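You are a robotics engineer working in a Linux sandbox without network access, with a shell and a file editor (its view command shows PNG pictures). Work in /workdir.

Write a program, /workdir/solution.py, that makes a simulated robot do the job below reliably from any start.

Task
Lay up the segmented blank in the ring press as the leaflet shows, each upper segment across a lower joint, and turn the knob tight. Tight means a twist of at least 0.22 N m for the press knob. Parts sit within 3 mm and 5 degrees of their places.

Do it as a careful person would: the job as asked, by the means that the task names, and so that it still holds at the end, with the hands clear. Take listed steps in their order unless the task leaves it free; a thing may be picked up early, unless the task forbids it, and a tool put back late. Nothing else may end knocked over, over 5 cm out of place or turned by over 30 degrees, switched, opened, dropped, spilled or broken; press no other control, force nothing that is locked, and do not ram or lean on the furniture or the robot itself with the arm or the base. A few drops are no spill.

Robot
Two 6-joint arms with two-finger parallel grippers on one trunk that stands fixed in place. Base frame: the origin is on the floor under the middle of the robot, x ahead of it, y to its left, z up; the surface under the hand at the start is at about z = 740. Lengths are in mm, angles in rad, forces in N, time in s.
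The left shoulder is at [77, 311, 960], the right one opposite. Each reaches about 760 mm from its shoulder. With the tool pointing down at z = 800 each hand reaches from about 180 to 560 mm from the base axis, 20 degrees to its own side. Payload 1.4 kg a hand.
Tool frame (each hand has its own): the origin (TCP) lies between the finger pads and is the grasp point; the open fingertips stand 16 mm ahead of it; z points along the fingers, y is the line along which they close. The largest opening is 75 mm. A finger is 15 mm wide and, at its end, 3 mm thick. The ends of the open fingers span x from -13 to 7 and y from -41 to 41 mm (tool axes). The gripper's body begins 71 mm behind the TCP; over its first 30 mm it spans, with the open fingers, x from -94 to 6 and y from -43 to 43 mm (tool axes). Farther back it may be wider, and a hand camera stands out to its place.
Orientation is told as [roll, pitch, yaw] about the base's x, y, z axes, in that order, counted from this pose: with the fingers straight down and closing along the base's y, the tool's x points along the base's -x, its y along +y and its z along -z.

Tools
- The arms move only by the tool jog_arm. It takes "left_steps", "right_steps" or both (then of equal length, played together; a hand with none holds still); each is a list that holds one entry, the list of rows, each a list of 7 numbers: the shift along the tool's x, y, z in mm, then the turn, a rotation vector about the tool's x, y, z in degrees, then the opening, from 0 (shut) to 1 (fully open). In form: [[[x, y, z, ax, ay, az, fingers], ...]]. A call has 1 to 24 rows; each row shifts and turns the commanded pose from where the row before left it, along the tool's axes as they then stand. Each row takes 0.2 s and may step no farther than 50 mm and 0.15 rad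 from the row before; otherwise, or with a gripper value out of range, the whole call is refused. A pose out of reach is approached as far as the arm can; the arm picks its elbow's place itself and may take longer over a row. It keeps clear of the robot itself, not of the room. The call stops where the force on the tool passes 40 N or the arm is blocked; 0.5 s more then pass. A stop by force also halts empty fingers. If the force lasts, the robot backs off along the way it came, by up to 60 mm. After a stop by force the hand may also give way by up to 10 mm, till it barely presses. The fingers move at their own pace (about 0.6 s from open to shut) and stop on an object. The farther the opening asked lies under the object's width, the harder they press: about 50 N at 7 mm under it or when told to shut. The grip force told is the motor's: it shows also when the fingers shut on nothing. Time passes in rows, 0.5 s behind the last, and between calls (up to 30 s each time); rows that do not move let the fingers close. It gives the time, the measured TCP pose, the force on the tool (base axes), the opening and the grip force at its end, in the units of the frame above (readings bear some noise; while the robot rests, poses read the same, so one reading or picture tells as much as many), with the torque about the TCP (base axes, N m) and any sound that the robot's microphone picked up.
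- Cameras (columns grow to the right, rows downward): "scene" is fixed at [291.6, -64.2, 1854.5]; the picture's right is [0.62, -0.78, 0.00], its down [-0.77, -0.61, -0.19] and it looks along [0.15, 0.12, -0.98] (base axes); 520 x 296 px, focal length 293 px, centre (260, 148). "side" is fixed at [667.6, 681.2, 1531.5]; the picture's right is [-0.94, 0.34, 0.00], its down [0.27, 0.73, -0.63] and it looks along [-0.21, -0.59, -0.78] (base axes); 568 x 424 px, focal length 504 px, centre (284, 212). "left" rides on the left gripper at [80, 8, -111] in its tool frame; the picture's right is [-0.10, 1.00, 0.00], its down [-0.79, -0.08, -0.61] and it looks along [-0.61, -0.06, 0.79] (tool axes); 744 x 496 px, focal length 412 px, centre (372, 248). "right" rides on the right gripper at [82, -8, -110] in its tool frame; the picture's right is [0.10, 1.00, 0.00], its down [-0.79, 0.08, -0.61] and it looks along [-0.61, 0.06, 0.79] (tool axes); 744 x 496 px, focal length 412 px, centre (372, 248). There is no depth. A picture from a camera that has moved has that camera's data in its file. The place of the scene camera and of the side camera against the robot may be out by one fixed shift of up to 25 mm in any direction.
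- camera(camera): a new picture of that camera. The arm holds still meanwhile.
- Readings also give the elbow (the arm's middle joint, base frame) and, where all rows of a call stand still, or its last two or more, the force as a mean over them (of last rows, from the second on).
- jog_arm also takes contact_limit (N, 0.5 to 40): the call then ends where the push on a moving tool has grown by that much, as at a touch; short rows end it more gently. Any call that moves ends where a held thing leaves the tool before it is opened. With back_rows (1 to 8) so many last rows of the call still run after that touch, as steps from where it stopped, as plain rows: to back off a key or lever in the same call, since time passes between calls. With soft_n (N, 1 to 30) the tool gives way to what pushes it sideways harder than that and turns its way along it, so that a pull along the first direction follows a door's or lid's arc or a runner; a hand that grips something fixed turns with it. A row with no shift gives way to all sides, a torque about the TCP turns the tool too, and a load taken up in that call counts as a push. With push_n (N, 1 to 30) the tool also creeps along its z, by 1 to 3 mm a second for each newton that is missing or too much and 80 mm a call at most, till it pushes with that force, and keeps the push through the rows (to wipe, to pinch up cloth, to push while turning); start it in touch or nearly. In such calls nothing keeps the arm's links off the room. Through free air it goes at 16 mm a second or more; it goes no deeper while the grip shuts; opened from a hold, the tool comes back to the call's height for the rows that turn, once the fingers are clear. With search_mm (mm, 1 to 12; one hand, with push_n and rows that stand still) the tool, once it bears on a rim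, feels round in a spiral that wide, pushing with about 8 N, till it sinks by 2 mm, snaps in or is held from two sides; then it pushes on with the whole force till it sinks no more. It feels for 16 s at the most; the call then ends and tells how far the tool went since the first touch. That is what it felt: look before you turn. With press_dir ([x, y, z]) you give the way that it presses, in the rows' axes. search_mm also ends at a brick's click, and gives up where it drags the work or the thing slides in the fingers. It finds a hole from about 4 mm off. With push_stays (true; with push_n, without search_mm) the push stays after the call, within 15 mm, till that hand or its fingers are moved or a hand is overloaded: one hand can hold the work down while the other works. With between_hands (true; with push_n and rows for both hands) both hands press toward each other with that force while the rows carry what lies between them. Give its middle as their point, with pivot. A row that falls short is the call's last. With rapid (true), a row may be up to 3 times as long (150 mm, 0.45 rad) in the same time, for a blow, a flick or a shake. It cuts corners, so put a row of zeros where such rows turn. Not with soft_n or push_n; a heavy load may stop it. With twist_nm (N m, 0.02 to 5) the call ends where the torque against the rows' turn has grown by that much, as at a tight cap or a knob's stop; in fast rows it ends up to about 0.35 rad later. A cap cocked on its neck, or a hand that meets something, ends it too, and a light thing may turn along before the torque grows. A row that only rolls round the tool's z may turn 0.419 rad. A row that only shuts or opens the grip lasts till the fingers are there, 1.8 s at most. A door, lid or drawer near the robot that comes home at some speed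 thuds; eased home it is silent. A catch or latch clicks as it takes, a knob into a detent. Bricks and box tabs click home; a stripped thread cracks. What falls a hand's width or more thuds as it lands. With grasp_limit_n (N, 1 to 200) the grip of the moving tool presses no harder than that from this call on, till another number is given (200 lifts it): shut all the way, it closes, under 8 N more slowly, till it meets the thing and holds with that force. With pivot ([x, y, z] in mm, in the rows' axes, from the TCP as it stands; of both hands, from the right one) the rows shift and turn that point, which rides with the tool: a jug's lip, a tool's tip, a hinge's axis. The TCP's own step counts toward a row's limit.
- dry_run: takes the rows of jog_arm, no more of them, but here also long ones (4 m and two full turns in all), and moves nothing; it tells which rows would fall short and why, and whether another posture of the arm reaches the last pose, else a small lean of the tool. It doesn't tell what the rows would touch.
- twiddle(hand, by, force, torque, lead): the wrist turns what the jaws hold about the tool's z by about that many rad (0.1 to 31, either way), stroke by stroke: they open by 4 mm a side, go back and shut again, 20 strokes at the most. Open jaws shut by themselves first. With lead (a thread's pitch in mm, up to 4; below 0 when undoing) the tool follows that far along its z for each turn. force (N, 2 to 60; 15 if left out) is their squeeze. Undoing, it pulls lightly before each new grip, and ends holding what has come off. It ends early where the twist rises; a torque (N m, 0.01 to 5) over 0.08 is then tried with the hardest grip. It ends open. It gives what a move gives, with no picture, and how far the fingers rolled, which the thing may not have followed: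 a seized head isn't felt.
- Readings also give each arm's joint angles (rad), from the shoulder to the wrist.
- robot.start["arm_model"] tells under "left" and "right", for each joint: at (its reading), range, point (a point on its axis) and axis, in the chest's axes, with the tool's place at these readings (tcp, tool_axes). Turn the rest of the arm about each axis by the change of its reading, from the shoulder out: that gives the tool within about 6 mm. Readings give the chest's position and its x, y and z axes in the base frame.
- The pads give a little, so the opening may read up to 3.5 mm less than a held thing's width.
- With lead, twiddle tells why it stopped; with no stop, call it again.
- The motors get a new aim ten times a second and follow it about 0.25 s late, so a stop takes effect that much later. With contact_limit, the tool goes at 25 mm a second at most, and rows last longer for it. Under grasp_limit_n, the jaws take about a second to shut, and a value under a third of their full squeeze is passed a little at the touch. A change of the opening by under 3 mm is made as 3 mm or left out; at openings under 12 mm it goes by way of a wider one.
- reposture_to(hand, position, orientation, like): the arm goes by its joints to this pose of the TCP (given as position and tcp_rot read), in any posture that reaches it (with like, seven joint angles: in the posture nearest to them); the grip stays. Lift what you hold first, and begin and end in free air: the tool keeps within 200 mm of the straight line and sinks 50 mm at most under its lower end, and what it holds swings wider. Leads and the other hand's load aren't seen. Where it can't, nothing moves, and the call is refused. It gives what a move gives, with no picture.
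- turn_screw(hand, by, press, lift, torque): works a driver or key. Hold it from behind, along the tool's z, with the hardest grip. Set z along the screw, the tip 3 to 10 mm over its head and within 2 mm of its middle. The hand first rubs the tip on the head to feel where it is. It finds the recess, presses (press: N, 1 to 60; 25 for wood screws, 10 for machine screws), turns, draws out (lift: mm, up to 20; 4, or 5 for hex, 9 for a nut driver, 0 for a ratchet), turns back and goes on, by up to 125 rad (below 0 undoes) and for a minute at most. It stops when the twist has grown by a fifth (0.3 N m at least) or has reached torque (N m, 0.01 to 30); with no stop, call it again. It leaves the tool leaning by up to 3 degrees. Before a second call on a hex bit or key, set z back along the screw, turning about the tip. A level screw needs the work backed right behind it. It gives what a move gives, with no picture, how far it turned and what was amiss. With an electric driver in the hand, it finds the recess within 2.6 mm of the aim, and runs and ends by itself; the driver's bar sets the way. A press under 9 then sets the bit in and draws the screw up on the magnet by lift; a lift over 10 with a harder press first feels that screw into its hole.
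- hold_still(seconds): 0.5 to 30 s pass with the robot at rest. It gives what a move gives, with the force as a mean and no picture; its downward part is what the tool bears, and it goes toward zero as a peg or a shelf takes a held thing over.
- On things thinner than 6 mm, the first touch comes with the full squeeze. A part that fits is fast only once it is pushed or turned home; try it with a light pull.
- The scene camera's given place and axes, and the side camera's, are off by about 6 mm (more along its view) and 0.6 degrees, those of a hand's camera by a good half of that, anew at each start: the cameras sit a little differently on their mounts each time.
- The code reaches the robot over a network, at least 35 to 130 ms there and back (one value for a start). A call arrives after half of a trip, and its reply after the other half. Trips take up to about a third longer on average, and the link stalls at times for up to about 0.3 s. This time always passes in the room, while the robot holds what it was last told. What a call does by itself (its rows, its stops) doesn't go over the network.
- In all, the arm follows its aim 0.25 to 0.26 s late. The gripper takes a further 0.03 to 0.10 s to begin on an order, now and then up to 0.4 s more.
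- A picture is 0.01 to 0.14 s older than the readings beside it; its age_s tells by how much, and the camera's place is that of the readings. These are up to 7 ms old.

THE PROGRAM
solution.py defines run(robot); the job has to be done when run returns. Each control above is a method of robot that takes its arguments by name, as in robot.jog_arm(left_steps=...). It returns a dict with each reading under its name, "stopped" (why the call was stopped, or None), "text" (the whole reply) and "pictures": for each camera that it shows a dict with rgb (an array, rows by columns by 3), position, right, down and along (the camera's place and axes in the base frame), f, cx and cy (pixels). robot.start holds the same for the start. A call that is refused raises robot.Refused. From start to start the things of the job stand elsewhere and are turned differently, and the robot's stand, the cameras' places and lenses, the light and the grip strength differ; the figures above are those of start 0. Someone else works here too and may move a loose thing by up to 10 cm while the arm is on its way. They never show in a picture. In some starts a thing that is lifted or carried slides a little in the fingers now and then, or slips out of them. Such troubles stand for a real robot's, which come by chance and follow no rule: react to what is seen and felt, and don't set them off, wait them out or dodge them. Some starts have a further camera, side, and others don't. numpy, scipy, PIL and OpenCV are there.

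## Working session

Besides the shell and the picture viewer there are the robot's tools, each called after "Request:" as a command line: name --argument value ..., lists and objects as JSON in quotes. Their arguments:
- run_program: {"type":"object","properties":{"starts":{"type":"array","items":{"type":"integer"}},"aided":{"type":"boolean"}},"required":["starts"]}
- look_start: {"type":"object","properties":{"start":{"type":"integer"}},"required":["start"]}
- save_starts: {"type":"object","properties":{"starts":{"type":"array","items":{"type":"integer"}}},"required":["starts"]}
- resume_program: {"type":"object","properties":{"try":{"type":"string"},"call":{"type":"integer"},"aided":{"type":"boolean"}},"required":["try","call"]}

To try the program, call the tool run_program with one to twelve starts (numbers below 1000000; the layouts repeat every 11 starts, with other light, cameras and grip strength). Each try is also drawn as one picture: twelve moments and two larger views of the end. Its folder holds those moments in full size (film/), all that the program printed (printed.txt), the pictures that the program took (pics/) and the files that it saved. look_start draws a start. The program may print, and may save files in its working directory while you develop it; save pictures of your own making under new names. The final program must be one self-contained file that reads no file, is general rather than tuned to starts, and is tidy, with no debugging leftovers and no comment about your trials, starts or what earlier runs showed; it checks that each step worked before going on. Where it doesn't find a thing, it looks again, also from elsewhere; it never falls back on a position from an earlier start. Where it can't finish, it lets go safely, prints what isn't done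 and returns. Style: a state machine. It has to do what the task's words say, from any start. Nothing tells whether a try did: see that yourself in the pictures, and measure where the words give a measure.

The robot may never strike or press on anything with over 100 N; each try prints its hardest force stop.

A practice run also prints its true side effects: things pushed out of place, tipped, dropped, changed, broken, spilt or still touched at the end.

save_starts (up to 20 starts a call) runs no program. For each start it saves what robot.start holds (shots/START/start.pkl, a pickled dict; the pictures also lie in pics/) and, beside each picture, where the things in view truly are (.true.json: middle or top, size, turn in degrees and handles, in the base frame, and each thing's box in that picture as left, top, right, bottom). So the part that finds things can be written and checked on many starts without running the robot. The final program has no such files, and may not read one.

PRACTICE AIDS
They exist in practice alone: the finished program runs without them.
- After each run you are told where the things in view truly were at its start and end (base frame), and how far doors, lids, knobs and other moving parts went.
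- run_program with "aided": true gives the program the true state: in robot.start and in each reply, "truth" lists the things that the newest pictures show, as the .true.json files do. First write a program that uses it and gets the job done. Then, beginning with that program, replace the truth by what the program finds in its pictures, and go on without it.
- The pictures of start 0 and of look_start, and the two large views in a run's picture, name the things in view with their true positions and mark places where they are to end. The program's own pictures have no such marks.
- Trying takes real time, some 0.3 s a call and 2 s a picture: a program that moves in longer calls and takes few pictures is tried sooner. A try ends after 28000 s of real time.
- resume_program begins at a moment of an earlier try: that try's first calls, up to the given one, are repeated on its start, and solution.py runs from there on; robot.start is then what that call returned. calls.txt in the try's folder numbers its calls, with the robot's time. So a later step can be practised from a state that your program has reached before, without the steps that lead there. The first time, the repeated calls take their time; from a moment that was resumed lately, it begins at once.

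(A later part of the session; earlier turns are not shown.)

```bash
cd /workdir && cat src/kin.py src/arm.py
```

```text
import itertools
import math

import cv2
import numpy as np
from scipy.optimize import least_squares, linear_sum_assignment
from scipy.spatial import ConvexHull
from scipy.spatial.transform import Rotation

DEG = math.pi / 180
UP = np.array([0.0, 0.0, 1.0])
WORLD = np.eye(3)
TOOL_DOWN = np.diag([-1.0, 1.0, -1.0])


# --------------------------------------------------------------------------- geometry

def norm(v):
    return np.linalg.norm(v, axis=-1)


def unit(v):
    v = np.asarray(v, float)
    return v / np.maximum(norm(v), 1e-12)[..., None]


def wrap(a, period=2 * math.pi):
    return (a + period / 2) % period - period / 2


def rot(v):
    return Rotation.from_rotvec(v).as_matrix()


def rotvec(R):
    return Rotation.from_matrix(R).as_rotvec()


def about(axis, angle):
    """Rotations about the x (0), y (1) or z (2) axis."""
    i, j = (axis + 1) % 3, (axis + 2) % 3
    R = np.zeros(np.shape(angle) + (3, 3))
    R[..., axis, axis] = 1.0
    R[..., i, i] = R[..., j, j] = np.cos(angle)
    R[..., j, i] = np.sin(angle)
    R[..., i, j] = -R[..., j, i]
    return R


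def pose(R=WORLD, p=(0, 0, 0)):
    T = np.zeros(np.broadcast_shapes(np.shape(R)[:-2], np.shape(p)[:-1]) + (4, 4))
    T[..., :3, :3], T[..., :3, 3], T[..., 3, 3] = R, p, 1.0
    return T


def shift(p):
    return pose(WORLD, p)


def lifted(T, height):
    return shift(height * UP) @ T


def inv(T):
    Rt = np.swapaxes(T[..., :3, :3], -1, -2)
    return pose(Rt, -(Rt @ T[..., :3, 3:])[..., 0])


def rigid(T):
    """The pose freed of rounding errors."""
    return pose(rot(rotvec(T[:3, :3])), T[:3, 3])


def apply(T, pts):
    """Points under one pose, or under each pose of a stack."""
    pts = np.asarray(pts, float)
    if T.ndim == 2:
        return pts @ T[:3, :3].T + T[:3, 3]
    return pts @ np.swapaxes(T[..., :3, :3], -1, -2) + T[..., None, :3, 3]


def nudged(T, step):
    return T @ pose(rot(step[3:]), step[:3])


def turned(T, degrees):
    """The pose, or one pose for each angle, turned about its own z."""
    return T @ pose(about(2, np.asarray(degrees) * DEG))


def difference(T, goal):
    """The step, in the axes of T, that leads to goal."""
    D = inv(T) @ goal
    return np.r_[D[:3, 3], rotvec(D[:3, :3])]


def yaw_of(T):
    return math.atan2(T[1, 0], T[0, 0])


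def tilt_of(T):
    return math.acos(min(1.0, abs(T[2, 2])))


def tool_pose(p, yaw=0.0, tilt=0.0, spin=0.0):
    """Fingers down, tipped forward by tilt towards the heading yaw and spun about their own axis (degrees)."""
    return pose(about(2, yaw * DEG) @ about(1, -tilt * DEG) @ TOOL_DOWN @ about(2, spin * DEG), p)


class Kinematics:
    """One arm; its joints are azimuth, shoulder, elbow, wrist pitch, wrist lean and roll."""
    SHOULDER, UPPER, FORE, WRIST, STRAIGHT = 20.0, 264.0, 252.2, 74.0, 0.240
    TCP = np.array([44.0, 0.0, 166.3])
    LOW = np.array([-2.5, -1.535, 0.24, -1.535, -1.535, -2.059])
    HIGH = np.array([2.5, 2.059, 3.054, 1.535, 1.535, 2.059])

    def __init__(self, side):
        self.side = side
        self.base = np.array([60.0, 300.0 * side, 960.0])

    def from_reading(self, q):
        s = self.side
        return np.array([-s * q[0], q[1], q[3], q[4], s * (q[5] - math.pi / 2), -s * q[6]])

    def forward(self, q):
        az, shoulder, elbow, wrist, lean, roll = np.moveaxis(q, -1, 0)
        links = ((self.UPPER, shoulder), (self.FORE, shoulder + elbow - self.STRAIGHT),
                 (self.WRIST, shoulder + elbow + wrist))
        r = self.SHOULDER + sum(length * np.sin(a) for length, a in links)
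        z = sum(length * np.cos(a) for length, a in links)
        R = about(2, az) @ about(1, links[2][1]) @ about(0, -lean) @ about(2, roll)
        return pose(R, self.base + np.stack([r * np.cos(az), r * np.sin(az), z], -1) + R @ self.TCP)

    def inverse(self, T):
        """Elbow-up joints for the poses; NaN where they lie out of reach."""
        R = T[..., :3, :3]
        w = T[..., :3, 3] - R @ self.TCP - self.base
        az = np.arctan2(w[..., 1], w[..., 0])
        L = about(2, -az) @ R
        lean = np.arcsin(np.clip(L[..., 1, 2], -1, 1))
        pitch = (np.arctan2(L[..., 0, 2], L[..., 2, 2]) + 1.0) % (2 * math.pi) - 1.0
        roll = np.arctan2(L[..., 1, 0], L[..., 1, 1])
        r = np.hypot(w[..., 0], w[..., 1]) - self.SHOULDER - self.WRIST * np.sin(pitch)
        z = w[..., 2] - self.WRIST * np.cos(pitch)
        c = (r * r + z * z - self.UPPER ** 2 - self.FORE ** 2) / (2 * self.UPPER * self.FORE)
        bend = np.where(np.abs(c) <= 1, np.arccos(np.clip(c, -1, 1)), np.nan)
        shoulder = np.arctan2(r, z) - np.arctan2(self.FORE * np.sin(bend), self.UPPER + self.FORE * c)
        elbow = bend + self.STRAIGHT
        return np.stack([az, shoulder, elbow, pitch - shoulder - elbow, lean, roll], -1)

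    def jacobian(self, q):
        """Shift of the TCP and turn of the tool, in base axes, for a small step of each joint."""
        T, moved = self.forward(q), self.forward(q + 1e-5 * np.eye(6))
        return np.c_[moved[:, :3, 3] - T[:3, 3], rotvec(moved[:, :3, :3] @ T[:3, :3].T)].T / 1e-5

    def ease(self, q):
        """How far (degrees) the joints are from their limits; the bend of the elbow counts half."""
        low = (q - self.LOW) * [1, 1, 0.5, 1, 1, 1]
        return np.nan_to_num(np.minimum(low, self.HIGH - q).min(-1) / DEG, nan=-90.0)


# --------------------------------------------------------------------------- arms

class Trouble(Exception):
    """A step did not go as planned; the job looks again and goes on."""


class Stopped(Trouble):
    """The robot ended a move early."""


def camera_pose(picture):
    R = np.c_[picture["right"], picture["down"], picture["along"]]
    return pose(rot(rotvec(R)), picture["position"])


class Arm:
    """One arm with its hand. Poses are true ones: the readings put right by the calibrated errors."""
    MOUNTS = {"left": ((-28.45, -31.38, 91.77), (80.5, 7.9, -110.2)),
              "right": ((-30.59, -27.73, 81.12), (80.5, -7.9, -110.2))}
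    OPEN = 75.0
    # What the readings miss: six joint offsets and the wrist's sag (degrees), and the shift of the arm's base (mm).
    USUAL_ERRORS = np.array([0, 0, 0, 0, 0, -1.0, 0.9, 0, 0, 0])
    ERROR_SPREAD = np.array([0.5, 1.4, 1.2, 2.0, 1.3, 2.2, 0.4, 6.0, 1.6, 1.0])
    # Per joint: the lead that overcomes friction in a steady move, and the threshold, gain
    # and scatter of its answer to a pulse of one row.
    LEAD = np.array([0.33, 1.35, 0.8, 0.7, 0.55, 0.55]) * DEG
    THRESHOLD = np.array([[0.85, 2.5, 1.3, 1.3, 0.9, 0.85], [0.85, 2.1, 1.2, 0.9, 0.9, 0.85]]) * DEG
    GAIN = np.array([0.4, 0.65, 0.7, 0.42, 0.3, 0.37])
    SCATTER = np.array([0.08, 0.22, 0.16, 0.08, 0.06, 0.06]) * DEG
    SUBSETS = np.array(list(itertools.product((0.0, 1.0), repeat=6)))[1:]

    def __init__(self, robot, name):
        self.robot, self.name = robot, name
        self.side = 1 if name == "left" else -1
        self.told, self.kin = Kinematics(self.side), Kinematics(self.side)
        turn, place = self.MOUNTS[name]
        self.nominal_mount = self.mount = pose(rot(np.array(turn) * DEG), place)
        self.set_errors(self.USUAL_ERRORS)
        self.held, self.in_hand = None, None
        self.lead = np.array([self.LEAD, self.LEAD])
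        self.threshold = self.THRESHOLD.copy()
        self.read(robot.start)
        self.command, self.opening = self.reading, self.OPEN
        self.told_mount = inv(self.reading) @ camera_pose(robot.start["pictures"][name])

    def set_errors(self, errors):
        self.errors = errors
        self.kin.base = self.told.base + errors[7:]

    def bend(self, q):
        """How far the true joints are ahead of their readings."""
        return (self.errors[:6] + np.sin(q[..., 1:4].sum(-1))[..., None] * self.errors[6] * np.eye(6)[3]) * DEG

    def ease(self, q):
        return np.minimum(self.kin.ease(q), self.kin.ease(q - self.bend(q)))

    @property
    def q(self):
        return self.joints + self.bend(self.joints)

    @property
    def T(self):
        return self.kin.forward(self.q)

    def read(self, reply):
        roll, pitch, yaw = reply[self.name + "_tcp_rot"]
        R = about(2, yaw) @ about(1, pitch) @ about(0, roll) @ TOOL_DOWN
        self.width = reply[self.name + "_grip_width"]
        self.moment = np.array(reply[self.name + "_moment"])
        self.angles = list(reply[self.name + "_joint angles"])
        self.locate(pose(R, reply[self.name + "_position"]), self.told.from_reading(self.angles))

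    def locate(self, reading, q):
        """Finds the joints, near q, that go with a reading of the tool's pose."""
        weights = np.repeat([0.03, 3.0], 3)
        A = np.r_[self.told.jacobian(q) * weights[:, None], np.eye(6)]
        b = np.r_[self.twist(self.told.forward(q), reading) * weights, np.zeros(6)]
        self.reading, self.joints = reading, q + np.linalg.lstsq(A, b, rcond=None)[0]

    def picture(self):
        picture = self.robot.camera(camera=self.name)["pictures"][self.name]
        self.locate(camera_pose(picture) @ inv(self.told_mount), self.joints)
        return picture

    @staticmethod
    def twist(T, goal):
        return np.r_[goal[:3, 3] - T[:3, 3], rotvec(goal[:3, :3] @ T[:3, :3].T)]

    def play(self, aims, opening=None, **options):
        """Sends the joint aims, one a row, and raises Stopped if the robot stops early."""
        if opening is not None:
            self.opening = float(np.clip(opening, 0.0, self.OPEN))
        stretch = 3.0 if options.get("rapid") else 1.0
        aims, rows = np.array(aims), []
        aims = aims - self.bend(aims - self.bend(aims))
        for goal in self.told.forward(np.clip(aims, self.told.LOW + 0.02, self.told.HIGH)):
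            whole = difference(self.command, goal)
            parts = int(max(norm(whole[:3]) / 49.0, norm(whole[3:]) / 0.148) / stretch) + 1
            for left in range(parts, 0, -1):
                step = difference(self.command, goal) / left
                rows.append([*step[:3].tolist(), *(step[3:] / DEG).tolist(), self.opening / self.OPEN])
                self.command = nudged(self.command, step)
        for i in range(0, len(rows), 24):
            reply = self.robot.jog_arm(**{self.name + "_steps": [rows[i:i + 24]]}, **options)
            self.read(reply)
            if reply["stopped"]:
                self.regain(reply["stopped"])
                raise Stopped(f"the {self.name} arm stopped: {reply['stopped']}")

    def regain(self, why):
        """Makes the present pose the commanded one, unless the stop has done so."""
        self.command = self.reading
        if "now the measured one" in why:
            return
        roll, pitch, yaw = Rotation.from_matrix(self.reading[:3, :3] @ TOOL_DOWN).as_euler("xyz")
        try:
            self.read(self.robot.reposture_to(hand=self.name, position=self.reading[:3, 3].tolist(),
                                              orientation=[roll, pitch, yaw], like=self.angles))
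        except self.robot.Refused as refusal:
            raise Trouble(f"the {self.name} arm is stuck: {refusal}") from None

    def grip(self, opening):
        """Sets the fingers to the opening (mm) with the arm at rest."""
        self.play([self.q] * 3, opening)

    def follow(self, waypoints, step=40.0, opening=None, **options):
        """Moves through the joint waypoints, step mm a row at most, leading each joint by its friction."""
        knots = np.array([self.q, *waypoints])
        fine = np.concatenate([np.linspace(a, b, 8, endpoint=False) for a, b in zip(knots, knots[1:])] + [knots[-1:]])
        T = self.kin.forward(fine)
        lengths = np.maximum(norm(np.diff(T[:, :3, 3], axis=0)), 330 * np.abs(np.diff(fine, axis=0)).max(1))
        travelled = np.r_[0, np.cumsum(lengths + 1e-6)]
        n = int(travelled[-1] / step + 2.5)
        pace = np.minimum(np.minimum(np.arange(n) + 1, n - np.arange(n)) * 0.4, 1.0)
        at = np.cumsum(pace) / pace.sum() * travelled[-1]
        path = np.stack([np.interp(at, travelled, column) for column in fine.T], 1)
        moves = np.diff(path, axis=0, prepend=[self.q])
        ways = np.sign(moves) * (np.abs(moves) > 0.03 * DEG) * (np.ptp(fine, axis=0) > 0.2 * DEG)
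        aims = path + ways * np.where(ways > 0, self.lead[1], self.lead[0])
        self.play([*aims, aims[-1], aims[-1], path[-1]], opening, **options)
        for j in np.flatnonzero(np.abs(moves[-3:].sum(0)) * np.abs(ways[-1]) > 1.0 * DEG):
            way = int(ways[-1, j] > 0)
            learnt = self.lead[way, j] + 0.25 * (path[-1, j] - self.q[j]) * ways[-1, j]
            self.lead[way, j] = np.clip(learnt, 0.3 * self.LEAD[j], 1.8 * self.LEAD[j])

    def trace(self, poses, step=10.0, **options):
        """Moves the tool through the poses."""
        qs = self.kin.inverse(np.array(poses))
        if self.ease(qs).min() < 0.5:
            raise Trouble(f"the {self.name} arm does not reach that far")
        self.follow(qs, step, **options)

    def line(self, goal, step=10.0):
        """Moves the tool straight to the pose."""
        start = self.T
        whole = difference(start, goal)
        n = int(norm(whole[:3]) / 15) + 1
        self.trace([nudged(start, whole * i / n) for i in range(1, n + 1)], step)

    def weights(self, axes, slack, landing=False):
        """Turns a twist into multiples of the slack (mm, degrees) along and about the axes.

        For a landing, what counts is the twist that is left once the shoulder alone has put the height right.
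        """
        shear = np.eye(6)
        if landing:
            arc = self.kin.jacobian(self.q)[:, 1]
            shear[:, 2] = np.where(shear[:, 2], 1.0, -arc / arc[2])
        return np.kron(np.eye(2), axes.T) @ shear / (np.array(slack) * np.repeat([1.0, DEG], 3))[:, None]

    def settle(self, goal, weights, tries=3):
        """Taps the joints towards the goal till the weighted miss is small."""
        for _ in range(tries):
            miss = weights @ self.twist(self.T, goal)
            if np.abs(miss).max() < 1.0:
                return
            self.tap(self.best_steps(miss, weights @ self.kin.jacobian(self.q)))

    def shoulder_step(self, rise):
        """The step of the shoulder alone that raises the tool by that much."""
        return np.eye(6)[1] * rise / self.kin.jacobian(self.q)[2, 1]

    def above(self, goal, height):
        """The pose from which the shoulder alone lowers the tool to the goal."""
        q = self.kin.inverse(goal) + self.shoulder_step(height)
        if self.ease(q) < 0.5:
            raise Trouble(f"the {self.name} arm does not reach that far")
        return self.kin.forward(q)

    def land(self, level, tries=4):
        """Lowers the tool gently, by the shoulder alone, to the level or onto what is there."""
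        for more in range(tries):
            height = self.T[2, 3] - level
            if height < 0.6:
                return
            self.tap(self.shoulder_step(-min(height, 4.5) - 0.8 - 0.5 * more), learn=False)

    def best_steps(self, miss, J):
        """Joint steps that leave the least miss, given that every joint that moves adds scatter."""
        effect = (J * J).sum(0)
        A = J * self.SUBSETS[:, None, :]
        At = np.swapaxes(A, 1, 2)
        steps = np.linalg.solve(At @ A + np.diag(0.02 * effect), (At @ miss)[..., None])[..., 0]
        scatter = self.SUBSETS * self.SCATTER ** 2 + 0.02 * steps ** 2
        left = miss - steps @ J.T
        return steps[(norm(left) ** 2 + scatter @ effect + 10.0 * (np.abs(left).max(1) > 0.8)).argmin()]

    def tap(self, steps, learn=True):
        """Moves joints by small steps: a pulse for the finest ones, a held lead for the others."""
        before, ways, joints = self.q, np.sign(steps), np.arange(6)
        up = (steps > 0).astype(int)
        held = np.abs(steps) > 0.8 * DEG
        pulse = ways * (self.threshold[up, joints] + np.abs(steps) / self.GAIN)
        lead = np.where(held, steps + ways * self.lead[up, joints], 0.0)
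        aims = [lead] * (3 * held.any()) + [np.where(held, lead, pulse), steps]
        self.play(before + np.array(aims), rapid=True)
        gone = (self.q - before) * ways
        for j in np.flatnonzero((ways != 0) & ~held & learn):
            short = (abs(steps[j]) - gone[j]) / self.GAIN[j]
            learnt = self.threshold[up[j], j] + 0.45 * short
            self.threshold[up[j], j] = np.clip(learnt, 0.4 * self.THRESHOLD[0, j], 1.8 * self.THRESHOLD[0, j])
```

```bash
cd /workdir && cat src/skills.py
```

```text
# --------------------------------------------------------------------------- moving and looking

class Mover:
    """Takes the arms around the scene and finds things with their cameras."""
    PRESS_VIEWS = ((330, 0, 15, 0), (300, 35, 35, 20), (240, 0, 60, -30), (300, -35, 35, 30), (360, -15, 45, -35), (250, 15, 45, 0))

    def __init__(self, robot):
        self.scene = Scene(robot)
        self.arms = self.scene.arms
        self.busy = list(self.arms)
        self.random = np.random.default_rng(0)

    def room(self, arm):
        other = self.scene.other(arm)
        return Room(self.scene, arm, [other.held], whole_hand(other.side, other.T, other.width))

    def move(self, arm, q, opening=None):
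        """Takes the arm to the joints by a free way."""
        if arm.ease(q) < 0.5:
            raise Trouble(f"the {arm.name} arm does not reach that far")
        if arm not in self.busy:
            self.busy.append(arm)
        load = None if arm.held is None else apply(arm.in_hand, arm.held.shape.dots)
        arm.follow(self.room(arm).way(q, max(arm.width, opening or 0.0), load), opening=opening)

    def travel(self, arm, T, opening=None):
        """Takes the tool to the pose, the other arm having made room."""
        self.park(self.scene.other(arm))
        self.move(arm, arm.kin.inverse(T), opening)

    def withdraw(self, arm):
        arm.follow(Room(self.scene, arm).way_out(arm.width), 14)

    def clear(self, arm):
        """Lets go of anything that the hand does not carry, and takes it up out of the work."""
        if arm.held is None and arm.opening == 0 and arm.width > 3:
            arm.grip(arm.width + SPARE)
        if arm in self.busy and arm.T[2, 3] < MAT_Z + ROD_TOP + 30:
            self.withdraw(arm)

    def park(self, arm):
        if arm in self.busy:
            self.move(arm, arm.kin.inverse(tool_pose((290, 470 * arm.side, 950), 35 * arm.side, 10)))
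            self.busy.remove(arm)

    def nearest_arm(self, spot):
        free = [arm for arm in self.arms if arm.held is None]
        return min(free, key=lambda arm: norm(spot - arm.kin.base))

    def look_at(self, arm, spot, distance, turn=0.0, steepest=15, spin=0.0, opening=0.0, alone=True):
        """A view of the spot, or None if the arm cannot get one."""
        if alone:
            self.park(self.scene.other(arm))
        q = self.room(arm).viewpoint(spot, distance, turn, steepest, spin, opening)
        if q is None:
            return None
        self.move(arm, q)
        if arm.opening != opening:
            arm.grip(opening)
        return self.scene.look(arm)

    def calibrate(self):
        """Finds the press, and the errors of both arms from how they see it; tells whether all views agree."""
        scene, sightings = self.scene, []

        def sight(arm, view):
            fit = scene.sight_press(view) if view is not None else Fit(None)
            if fit.quality > 0.7:
                sightings.append((arm, arm.joints, inv(view.T) @ squared_up(fit.T)))
                scene.press = Thing(RING_PRESS, calibrate(self.arms, sightings)[0])
                if scene.first_sighting is None:
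                    scene.first_sighting, scene.home = sightings[0], scene.press.T

        first_y = 60 if scene.press is None else scene.press.p[1]
        for distance, y in itertools.product((380, 320), (first_y, 220, -120, -260, 340)):
            spot = np.array([570, y, MAT_Z])
            if not sightings:
                sight(self.nearest_arm(spot), self.look_at(self.nearest_arm(spot), spot, distance))
        if not sightings:
            return False
        first = sightings[0][0]
        for arm, views in ((first, self.PRESS_VIEWS[:-1]), (scene.other(first), self.PRESS_VIEWS), (first, self.PRESS_VIEWS[-1:])):
            for view in views:
                sight(arm, self.look_at(arm, scene.press.p + 20 * UP, *view))
        misses = calibrate(self.arms, sightings)[1]
        arm, joints, seen = scene.first_sighting
        home = arm.kin.forward(joints + arm.bend(joints)) @ arm.mount @ seen
        scene.given = scene.press.T
        scene.home = scene.given if norm((home - scene.given)[:2, 3]) < 10 else shift((*home[:2, 3], MAT_Z))
        LOG("CAL", len(sightings), misses.max(), scene.press.p, (scene.home - scene.given)[:2, 3])
        return misses.max() < 6 and all(sum(s[0] is arm for s in sightings) >= 3 for arm in self.arms)

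    def survey(self):
        scene = self.scene
        for arm in sorted(self.arms, key=lambda arm: arm not in self.busy):
            ys = [y for y in scene.home[1, 3] + np.array([-360, -130, 130, 360]) if self.nearest_arm(np.array([500, y, MAT_Z])) is arm]
            for x, y in [(660, y) for y in ys] + [(370, y) for y in ys[::-1]]:
                view = self.look_at(arm, np.array([x, y, MAT_Z]), 340)
                if view is not None:
                    scene.take_stock(view)

    def look_over(self, spot, forget=0.0, vary=0.0):
        """Takes stock of the things around the spot, afresh of those within forget (mm); vary picks another view."""
        scene, arm = self.scene, self.nearest_arm(spot)
        turn, steepest, spin = vary * self.random.uniform((-30, -10, -20), (30, 20, 20))
        view = (self.look_at(arm, spot, 265, turn, 25 + int(steepest), spin) or self.look_at(arm, spot, 320)
                or self.look_at(arm, spot, 400))
        if view is not None:
            scene.forget([t for t in scene.loose if norm((t.p - spot)[:2]) < forget])
            scene.take_stock(view, thorough=True)

    def look_over_press(self, arm):
        """Finds the press from afar, and takes stock of what lies on it and around it."""
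        scene, other = self.scene, self.scene.other(arm)
        turn, steepest = self.random.uniform((-25, 20), (25, 45))
        for eye, view in itertools.product((arm, other), ((290, turn, int(steepest)), (330, 0, 25), (400, 25, 35))):
            view = self.look_at(eye, scene.press.p + 25 * UP, *view, opening=Arm.OPEN)
            if view is not None and self.sees_press(view, 12):
                return scene.take_stock(view, thorough=True)
        raise Trouble("the press is not to be seen")

    def sees_press(self, view, reach=6):
        """Corrects the pose of the press, which is sought farther off if it is not within reach (mm)."""
        scene, press = self.scene, self.scene.press
        fit = search(view, PRESS, [press.T], int(reach * view.scale_at(press.p)), (reach, reach, 3, 1.5, 1.5, 4), scene.bodies(press))
        if fit.quality < 0.6:
            LOG("press?", fit.quality)
            fit = max(fit, scene.sight_press(view), key=lambda fit: fit.quality)
        LOG("press", view, press, fit)
        if fit.quality < 0.55 or tilt_of(fit.T) > 5 * DEG:
            return False
        scene.move_press(squared_up(fit.T, yaw_of(press.T)))
        return True

    def refit(self, view, thing, reach):
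        """Corrects the pose of a thing that lies within reach (mm) of where it was."""
        if thing is self.scene.press:
            if not self.sees_press(view, reach):
                raise Trouble("the press is not where it was")
            return
        ray = unit(thing.p - view.eye)
        guesses = [shift(ray * depth) @ turned(thing.T, turn) for turn in (0, -6, 6) for depth in (0, -5, 5)]
        fit = search(view, thing.shape, guesses, int(reach * view.scale_at(thing.p)), (reach, reach, 4, 6, 6, 10),
                     self.scene.bodies(thing), keep=5)
        LOG("refit", view, thing, fit)
        if fit.quality < 0.5:
            raise Trouble(f"the {thing.kind.name} is not where it was")
        thing.T = fit.T

    def sight_held(self, arm, view, first=False):
        """Finds the held thing in the hand, where it may have slid and turned since it was last seen."""
        thing = arm.held
        thing.T = arm.T @ arm.in_hand
        shape, others, axes = HELD_SEGMENT if thing.shape is SEGMENT else thing.shape, self.scene.bodies(thing), arm.T[:3, :3]

        def sought(swings, depths, reach):
            ray, pixels = unit(thing.p - view.eye), int(reach * view.scale_at(thing.p))
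            guesses = [arm.T @ pose(about(1, swing * DEG)) @ arm.in_hand for swing in swings]
            guesses += [shift(ray * depth) @ thing.T for depth in depths]
            fits = [search(view, shape, [guess], pixels, (reach, 1.0, reach, 2, 8, 2), others, axes) for guess in guesses]
            return max(fits, key=lambda fit: fit.quality - 0.02 * ((fit.T - thing.T)[:3, 3] @ axes[:, 1]) ** 2)

        fit = refine(view, shape, thing.T, (1.5, 0.5, 1.5, 1, 2, 1), others, axes, reaches=(2.2, 1.6, 1.6, 1.6))
        afresh = sought((0, -3, 3), (-2.5, 2.5), 6)
        if afresh.quality > fit.quality + (0.0 if first else 0.1):
            fit = afresh
        if fit.quality < 0.55:
            wider = sought((0, -8, 8, -16, 16, -25, 25), (-6, 6), 12)
            fit = wider if wider.quality > fit.quality + 0.05 else fit
        LOG("held", view, thing, fit)
        if fit.quality < 0.4:
            raise Trouble(f"the {thing.kind.name} is not in the hand as it should be")
        thing.T, arm.in_hand = fit.T, inv(arm.T) @ fit.T


# --------------------------------------------------------------------------- handling loose things

class Handler(Mover):
    """Picks things up, puts them down and slides them over the table."""

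    def reach_down(self, arm, thing, G, opening):
        """Brings the open fingers around the thing, to the pose G in the frame of its stance."""
        grasps = thing.grasps
        self.travel(arm, lifted(thing.stance @ G, LIFT), opening)
        for _ in range(3):
            self.refit(self.scene.look(arm), thing, 16)
            if thing.grasps is not grasps:
                raise Trouble(f"the {thing.kind.name} does not lie as it seemed to")
            if norm((thing.stance @ G - arm.T)[:2, 3]) < 7:
                break
            arm.line(lifted(thing.stance @ G, LIFT - 4))
        goal = thing.stance @ G
        arm.line(lifted(goal, 2.5))
        arm.settle(goal, arm.weights(WORLD, (2.5, 2.5, 1.5, 3, 3, 3)))
        LOG("at grasp", difference(goal, arm.T))

    def pick(self, arm, thing, g):
        """Takes the thing with its grasp number g and lifts it."""
        G, width = thing.grasps.T[g], thing.grasps.width[g]
        self.reach_down(arm, thing, G, width + SPARE)
        arm.grip(0.0)
        LOG("width", arm.width)
        if abs(arm.width + 1.0 - width) > 3.5:
            raise Trouble(f"the fingers missed the {thing.kind.name}")
        arm.held, thing.seat = thing, None
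        arm.in_hand = inv(nudged(G, difference(thing.stance @ G, arm.T) * [1, 0, 1, 0, 1, 0])) @ thing.in_stance
        arm.line(lifted(arm.T, LIFT - 2), 14)
        self.sight_held(arm, self.scene.look(arm), first=True)

    def let_go(self, arm):
        thing, arm.held = arm.held, None
        thing.T = arm.T @ arm.in_hand
        arm.grip(arm.width + SPARE)

    def put_down(self, arm, goal, T):
        """Sets the held thing down on the table, with the tool at the goal and the thing near the pose T."""
        scene, thing = self.scene, arm.held
        self.travel(arm, lifted(goal, LIFT))
        self.sight_held(arm, scene.look(arm))
        arm.line(lifted(goal, -1.0 - min(scene.hover(thing.shape, goal @ arm.in_hand), 2.0)))
        self.let_go(arm)
        thing.T = pose(T[:3, :3], (*thing.p[:2], T[2, 3]))
        self.withdraw(arm)
        self.refit(scene.look(arm), thing, 8)

    def set_aside(self, arm):
        """Sets the held thing down as it is turned, on the freest spot of the table within reach."""
        scene, thing = self.scene, arm.held
        tools = shift(scene.spots - (arm.T @ arm.in_hand)[:3, 3]) @ arm.T
        tools = shift(-np.outer(scene.hover(thing.shape, tools @ arm.in_hand), UP)) @ tools
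        room = Room(scene, arm)
        free = room.reach(tools) * scene.may_lie(scene.spots) * room.gaps(scene.spots + 12 * UP)
        goal = tools[(free + 0.01 * room.reach(tools)).argmax()]
        self.put_down(arm, goal, goal @ arm.in_hand)

    def rake(self, thing, arm, T, stroke):
        """Sets the shut fingers behind the thing at the pose T and draws them along the stroke."""
        before = thing.p
        self.travel(arm, lifted(T, 26), 0.0)
        self.refit(self.scene.look(arm), thing, 16)
        T = shift(thing.p - before) @ T
        arm.line(T, 7)
        arm.settle(T, arm.weights(WORLD, (3, 3, 2, 4, 4, 4)), 2)
        rise = 0.0 if thing.upright else 9.0
        path = [(0.3, 0.0), (0.65, rise), (1.0, rise), (0.93, rise + 3), (0.9, LIFT)]
        arm.trace([shift(share * stroke + height * UP) @ T for share, height in path], 6)
        thing.T = shift(stroke - 12 * unit(stroke)) @ thing.T

    def draw_press(self, arm, g, goal):
        """Slides the press by its rod to the goal."""
        scene, G = self.scene, ROD_GRASPS.T[g]
        self.reach_down(arm, scene.press, G, 30.0)
        arm.grip(0.0)
        LOG("width", arm.width)
        if not 3 < arm.width < 11:
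            raise Trouble("the fingers missed the rod")
        hold, aim = inv(scene.press.T) @ arm.T, goal
        for _ in range(5):
            arm.line(aim @ hold, 6)
            guess = arm.T @ inv(hold)
            scene.move_press(pose(about(2, yaw_of(guess)), (*guess[:2, 3], MAT_Z)))
            self.refit(scene.look(arm), scene.press, 14)
            miss = difference(scene.press.T, goal)
            LOG("DRAWN", miss)
            if norm(miss[:2]) < 6 and abs(miss[5]) < 3 * DEG:
                break
            hold = inv(scene.press.T) @ arm.T
            aim = nudged(goal, 0.3 * miss * [1, 1, 0, 0, 0, 1])
        arm.grip(30.0)
        self.refit(scene.look(arm), scene.press, 8)
        self.withdraw(arm)


# --------------------------------------------------------------------------- building up in the press

class Worker(Handler):
    """Lays the parts in the press and turns the knob."""
    TWIST, MOST_STROKES = 0.3, 36

    def tool_for(self, arm, T):
        """The pose of the tool that puts the held thing at the pose T in the press's frame."""
        return self.scene.press.T @ T @ inv(arm.in_hand)

    def sight_over_press(self, arm, reach=6):
        """Finds the held thing and the press in one picture of the hand's own camera."""
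        view = self.scene.look(arm)
        self.sight_held(arm, view)
        self.refit(view, self.scene.press, reach)

    def hold_at(self, arm, T, slack, sight, height=0.0, looks=5):
        """Brings the held thing by sight to a pose in the press's frame, or to a height from which to land there."""
        scene = self.scene
        for left in range(looks, -1, -1):
            sight(arm)
            goal, weights = arm.above(self.tool_for(arm, T), height), arm.weights((scene.press.T @ T)[:3, :3], slack, height > 0)
            misses = weights @ arm.twist(arm.T, goal)
            LOG("hold", difference(scene.press.T @ T, arm.held.T), misses.round(1).tolist())
            if np.abs(misses).max() < 1.15 or not left:
< truncated lines 301-303 >
...            arm.line(lifted(goal, 2), 7)
            arm.settle(goal, weights)

    def touch_down(self, arm, T):
        """Sets the held segment down on the lower ring at the pose T, again if it does not come to rest there."""
        for attempt in range(4):
            if attempt:
                arm.tap(arm.shoulder_step(4.5))
            self.hold_at(arm, T, (0.6, 0.6, 2.0, 2.0, 1.3, 1.2), self.sight_over_press, 4.2)
            arm.land(self.tool_for(arm, T)[2, 3])
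            self.sight_over_press(arm)
            miss = difference(self.scene.press.T @ T, arm.held.T)
            LOG("landed", miss)
            if norm(miss[:2]) < 0.9 + 0.25 * attempt and miss[2] < 2.2 and abs(miss[5]) < 2.2 * DEG:
                return

    def between_neighbours(self, seat):
        """The pose near an upper seat that leaves a segment some play between its neighbours as they lie."""
        scene = self.scene
        neighbours = [t.body for t in scene.laid if seat.adjoins(t.seat)]

        def merit(place):
            play = scene.gap(SEGMENT, scene.press.T @ seat.near(*place), neighbours)
            return min(play, 0.65) - 0.1 * math.hypot(place[0], place[1] - 0.4) ** 2

        return seat.near(*max(itertools.product(np.arange(-4, 5) * 0.3, np.arange(1, 6) * 0.35), key=merit))

    def fit_laid(self, view, thing):
        """The best fit of a segment in or on its seat, and whether it lies flat there."""
        seat, press, others = thing.seat, self.scene.press.T, self.scene.bodies(thing)
        places = [press @ seat.near(along, 0.5 * seat.layer) for along in (0, -2, 2)]
        spread = (2, 2, 0.3, 0.3, 0.3, 3) if seat.layer else (1, 0.6, 0.3, 0.3, 0.3, 1)
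        flat = search(view, SEGMENT, places, 4 + 3 * seat.layer, spread, others, places[0][:3, :3])
        leans = ((1.5, 3, 14, 0), (-1.5, 3, -14, 0), (0, 2.5, 0, -6), (0, 2.5, 0, 6), (2, 5.6, 0, 0))
        if seat.layer:
            leans = ((-5, 0, 0, 0), (6, 0, 0, 0), (2, 6, 0, 14), (2, 6, 0, -14))
        fits = [search(view, SEGMENT, [press @ seat.near(0, *lean)], 7, (3, 3, 3, 6, 6, 3), others) for lean in leans]
        fit = max(fits, key=lambda fit: fit.quality)
        LOG("fits", flat.quality, difference(press @ seat.T, flat.T), fit.quality, difference(press @ seat.T, fit.T))
        fit = flat if flat.quality > fit.quality - 0.06 else fit
        LOG("laid", view, thing, fit)
        offset = difference(press @ seat.T, fit.T)
        return fit, offset, fit.quality > 0.33 and offset[2] < 2.8 and norm(offset[3:5]) < 4 * DEG

    def lay_segment(self, arm, seat):
        """Lays the held segment in its seat; it comes down outside its neighbours and goes in from there."""
        scene, thing = self.scene, arm.held
        up = 4.5 if seat.layer else 9.0
        aside = 6.5 if any(seat.adjoins(t.seat) for t in scene.laid) else 0.0
        self.travel(arm, self.tool_for(arm, seat.near(out=aside, up=LIFT + 3)))
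        self.sight_over_press(arm, 12)
        if not Room(scene, arm).space(self.tool_for(arm, seat.near(up=up)), arm.width + SPARE - 4):
            raise Trouble(f"the {thing.kind.name} is held in a way that leaves the hand no room")
        for attempt in range(2):
            above = self.tool_for(arm, seat.near(out=aside, up=LIFT))
            if attempt or norm((above - arm.T)[:3, 3]) > 12:
                arm.line(above)
            if aside:
                arm.settle(above, arm.weights((scene.press.T @ seat.T)[:3, :3], (1.5, 3, 6, 3, 3, 2)))
            goal = self.tool_for(arm, seat.near(out=aside, up=up + 2))
            arm.line(goal, 8)
            if (arm.T - goal)[2, 3] < 7.5:
                break
        else:
            raise Trouble(f"something is in the way of the {thing.kind.name}")
        if seat.layer:
            self.touch_down(arm, self.between_neighbours(seat))
        else:
            self.hold_at(arm, seat.near(up=up), (0.8, 0.65, 2.0, 2.5, 1.5, 1.3), self.sight_over_press)
        LOG("rel", difference(scene.press.T @ seat.T, thing.T))
        self.let_go(arm)
        thing.seat, thing.T = seat, scene.press.T @ seat.T
        view = scene.look(arm)
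        self.refit(view, scene.press, 6)
        fit, offset, flat = self.fit_laid(view, thing)
        LOG("LAID", thing.kind.name[:3], SEATS.index(seat), offset, flat)
        thing.T = fit.T
        if not flat or norm(offset[:2]) > 3.0:
            thing.seat, thing.failures = None, thing.failures + 1
        self.withdraw(arm)

    def inspect(self, layer):
        """Looks at a layer with both cameras and frees the seats whose segments do not sit; tells whether all do."""
        scene = self.scene
        sightings = {thing: [] for thing in scene.laid if thing.seat.layer == layer}
        for arm in sorted(self.arms, key=lambda arm: arm not in self.busy):
            view = self.look_at(arm, scene.press.p + 30 * UP, 245, steepest=20, opening=Arm.OPEN)
            if view is not None and self.sees_press(view, 12):
                for thing, seen in sightings.items():
                    seen.append(self.fit_laid(view, thing))
        for thing, seen in sightings.items():
            if not seen:
                raise Trouble("the press is not to be seen")
            weights = np.array([(fit.quality * fit.seen + 0.01) ** 3 for fit, _, _ in seen])
            offsets, flats = (np.array([sighting[i] for sighting in seen]) for i in (1, 2))
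            offset = np.average(offsets, 0, weights * np.where(flats, 1.0, 0.3))
            LOG("insp", SEATS.index(thing.seat), *[x for s in seen for x in (s[0].quality, s[0].seen, s[1])])
            thing.T = nudged(scene.press.T @ thing.seat.T, offset)
            allowed = min(1.6 + 0.3 * thing.failures, 2.4) if layer and len(sightings) < 8 else 2.4
            if weights @ flats < 0.25 * weights.sum() or norm(offset[:2]) > allowed or abs(offset[5]) > 3.5 * DEG:
                LOG("UNSEATED", SEATS.index(thing.seat), offset)
                thing.seat, thing.failures = None, thing.failures + 1
        return all(thing.seat for thing in sightings)

    def sight_from_aside(self, arm):
        """Places the press against the held thing as the other arm's camera sees the two."""
        scene, thing = self.scene, arm.held
        view = scene.look(scene.other(arm))
        thing.T = expected = arm.T @ arm.in_hand
        guesses = [shift(unit(thing.p - view.eye) * depth) @ expected for depth in (0, -6, 6, -12, 12)]
        fit = search(view, thing.shape, guesses, int(16 * view.scale_at(thing.p)), (12, 12, 8, 4, 4, 0.1), keep=5)
        LOG("held", view, thing, fit)
        if fit.quality < 0.5:
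            raise Trouble(f"the {thing.kind.name} is not to be seen over the rod")
        thing.T = fit.T
        scene.move_press(fit.T @ inv(expected) @ scene.press.T)
        self.refit(view, scene.press, 16)
        scene.move_press(expected @ inv(fit.T) @ scene.press.T)
        thing.T = expected

    def watch(self, arm):
        """Has the other arm look at the rod from its side."""
        watcher = self.scene.other(arm)
        for view in ((290, 0, 45), (320, 0, 40), (290, 20 * watcher.side, 45), (370, 0, 45)):
            if self.look_at(watcher, self.scene.press.p + 60 * UP, *view, alone=False) is not None:
                return
        raise Trouble(f"the {watcher.name} camera gets no view of the rod")

    def lay_plate(self, arm, seat, turn):
        """Threads the held plate on the rod and lowers it on the ring."""
        scene, thing = self.scene, arm.held

        def at(up):
            return turned(seat.near(up=up), turn)

        def height():
            return difference(scene.press.T @ seat.T, thing.T)[2]

        self.travel(arm, self.tool_for(arm, at(seat.travel + 22)))
        self.sight_held(arm, scene.look(arm))
        self.watch(arm)
        self.sight_from_aside(arm)
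        for _ in range(7):
            arm.line(self.tool_for(arm, at(seat.travel + 5)), 6)
            self.hold_at(arm, at(seat.travel + 3), (0.6, 0.6, 1.6, 1.2, 1.2, 20), self.sight_from_aside)
            arm.line(self.tool_for(arm, at(seat.travel - 12)), 4)
            self.sight_from_aside(arm)
            LOG("PLATE", difference(scene.press.T @ at(seat.travel), thing.T))
            if height() < seat.travel - 3.5:
                break
        else:
            raise Trouble("the plate does not go on the rod")
        for over in (0, 3, 7, 12):
            before = height()
            arm.line(self.tool_for(arm, at(-over)), 5)
            self.sight_from_aside(arm)
            LOG("PLATE", difference(scene.press.T @ at(0), thing.T))
            if height() < 1.5 or before - 1.0 < height() < 4.0:
                break
        self.let_go(arm)
        thing.seat, thing.T = seat, scene.press.T @ at(0)
        self.withdraw(arm)
        view = scene.look(scene.other(arm))
        self.refit(view, scene.press, 16)
        self.refit(view, thing, 6)
        LOG("LAID plate", difference(scene.press.T @ at(0), thing.T))
        if height() > 3.5 or tilt_of(thing.T) > 4 * DEG:
            thing.seat = None
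            raise Trouble("the plate does not lie flat on the ring")
        thing.T = pose(about(2, yaw_of(thing.T)), thing.p)

    def sight_over_plate(self, arm, reach=6):
        """Finds the plate's hub, and with it the rod, and the knob if it is held, with the hand's own camera."""
        scene = self.scene
        view, plate = scene.look(arm), scene.the(TOP_PLATE)
        if arm.held is not None:
            self.sight_held(arm, view)
        guesses = [shift(unit(plate.p - view.eye) * depth) @ plate.T for depth in reach * np.array([0, -0.5, 0.5, -1, 1])]
        others = scene.bodies(plate, *(t for t in scene.laid if t.shape is SEGMENT))
        fit = search(view, PLATE, guesses, int(reach * view.scale_at(plate.p)), (reach, reach, 4, 1, 1, 0.1), others, keep=5)
        LOG("plate", view, plate, fit)
        if fit.quality < 0.45:
            raise Trouble("the plate is not where it was")
        scene.move_press(shift(apply(fit.T, PLATE_TOP * UP) - apply(plate.T, PLATE_TOP * UP)) @ scene.press.T)
        return view

    def turn_knob(self, arm, degrees, drift, step):
        """Turns the gripped knob clockwise about the rod, aiming to drift meanwhile; tells whether the twist rose."""
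        knob, before = self.scene.the(STAR_KNOB), arm.T
        shares = np.linspace(0, 1, int(degrees / 8) + 2)[1:]
        shifts = np.outer(shares, drift - degrees * PITCH / 360 * UP)
        poses = pose(about(2, -shares * degrees * DEG), knob.p + shifts) @ shift(-knob.p) @ before
        try:
            arm.trace(poses, step, twist_nm=self.TWIST)
        except Stopped as stop:
            LOG("TWIST", stop, arm.moment * 100)
            if "torque" not in str(stop):
                raise
            return True
        finally:
            knob.T = rigid(arm.T @ inv(before) @ knob.T)
        return False

    def start_knob(self, arm, seat, start, length):
        """Sets the held knob on the rod's end and gives it a first turn, which a light pull has to prove."""
        scene, knob = self.scene, arm.held

        def at(up):
            return turned(seat.near(up=seat.travel + up), start)

        def height():
            self.sight_over_plate(arm)
            LOG("KNOB", difference(scene.press.T @ at(0), knob.T))
            return difference(scene.press.T @ at(0), knob.T)[2]

        self.travel(arm, self.tool_for(arm, at(22)))
        self.sight_over_plate(arm, 12)
        for _ in range(5):
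            arm.line(self.tool_for(arm, at(9)), 6)
            self.hold_at(arm, at(4), (0.7, 0.7, 1.8, 1.5, 1.5, 8), self.sight_over_plate)
            arm.line(self.tool_for(arm, at(-5)), 3)
            height()
            self.turn_knob(arm, min(length, 60), -4 * UP, 25)
            low, T = height(), arm.T
            arm.line(lifted(T, 6), 3)
            if height() < min(low + 1.5, 2.0):
                arm.line(T, 3)
                self.let_go(arm)
                knob.seat = seat
                return self.withdraw(arm)
            arm.line(lifted(arm.T, 6))
        raise Trouble("the knob does not take the thread")

    def sight_knob(self, arm):
        """Finds the knob on the rod; returns its offset from its seat on the hub."""
        scene, knob = self.scene, self.scene.the(STAR_KNOB)
        view = self.sight_over_plate(arm, 10)
        place = scene.press.T @ knob.seat.T
        level = pose(about(2, yaw_of(knob.T)), (*place[:2, 3], knob.p[2]))
        fit = search(view, KNOB, list(turned(level, (0, -15, 15, 30))), 8, (1.5, 1.5, 3, 1, 1, 15), scene.bodies(knob), keep=4)
        LOG("knob", view, knob, fit)
        if fit.quality < 0.4:
            raise Trouble("the knob is not on the rod")
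        knob.T = pose(about(2, yaw_of(fit.T)), fit.T[:3, 3])
        return difference(place, knob.T)

    def tighten(self, arm, G, start, length):
        """Turns the knob stroke by stroke; tells whether it is down on the hub and has twice stopped the hand."""
        scene, knob = self.scene, self.scene.the(STAR_KNOB)
        LOG("STROKES", arm.name, round(tilt_of(G) / DEG), start, length)

        def tool(turn, up=0.0):
            return pose(about(2, yaw_of(scene.press.T) + turn * DEG), knob.p + up * UP) @ G

        self.travel(arm, tool(start, 25), KNOB_OPENING)
        self.sight_knob(arm)
        arm.line(tool(start))
        home, bias, stops = knob.p, -2.0 * UP, 0
        for _ in range(self.MOST_STROKES):
            offset = self.sight_knob(arm)
            turn = start - (start + 12 - offset[5] / DEG) % 60 + 12
            if abs(turn - start) > 14:
                arm.line(tool(turn))
            arm.settle(tool(turn), arm.weights(WORLD, (2, 2, 2.2, 4, 4, 5)), 2)
            arm.grip(0.0)
            if not 32 < arm.width < 43:
                raise Trouble("the fingers missed the knob")
            before, degrees = knob.T, 30.0 if stops else max(turn - start + length, 20.0)
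            homeward = np.clip(0.5 * (home - knob.p), -4, 4) * (1, 1, 0)
            stopped = self.turn_knob(arm, degrees, (bias + homeward) * degrees / length, 9 if stops else 36)
            done, moved = -wrap(yaw_of(knob.T) - yaw_of(before)) / DEG, (knob.T - before)[:3, 3]
            LOG("STROKE", offset, round(turn - start), arm.width, round(done), moved, bias, scene.press.p[:2], arm.moment * 100)
            scene.move_press(shift(moved * (1, 1, 0)) @ scene.press.T)
            knob.T = pose(about(2, yaw_of(knob.T)), before[:3, 3] + moved * (1, 1, 0) - done * PITCH / 360 * UP)
            if done > 0.7 * length:
                bias = np.clip(bias + 0.6 * np.r_[(homeward - moved)[:2], -max(moved[2], 0.0)], -9, 9)
            arm.grip(KNOB_OPENING)
            stops = stops + 1 if stopped and done < 15 else int(stopped)
            if stops >= 2 and offset[2] < 3.0:
                return True
            arm.trace([tool(t) for t in np.linspace(turn - done, start, 12)[1:]], 48)
        return False
```

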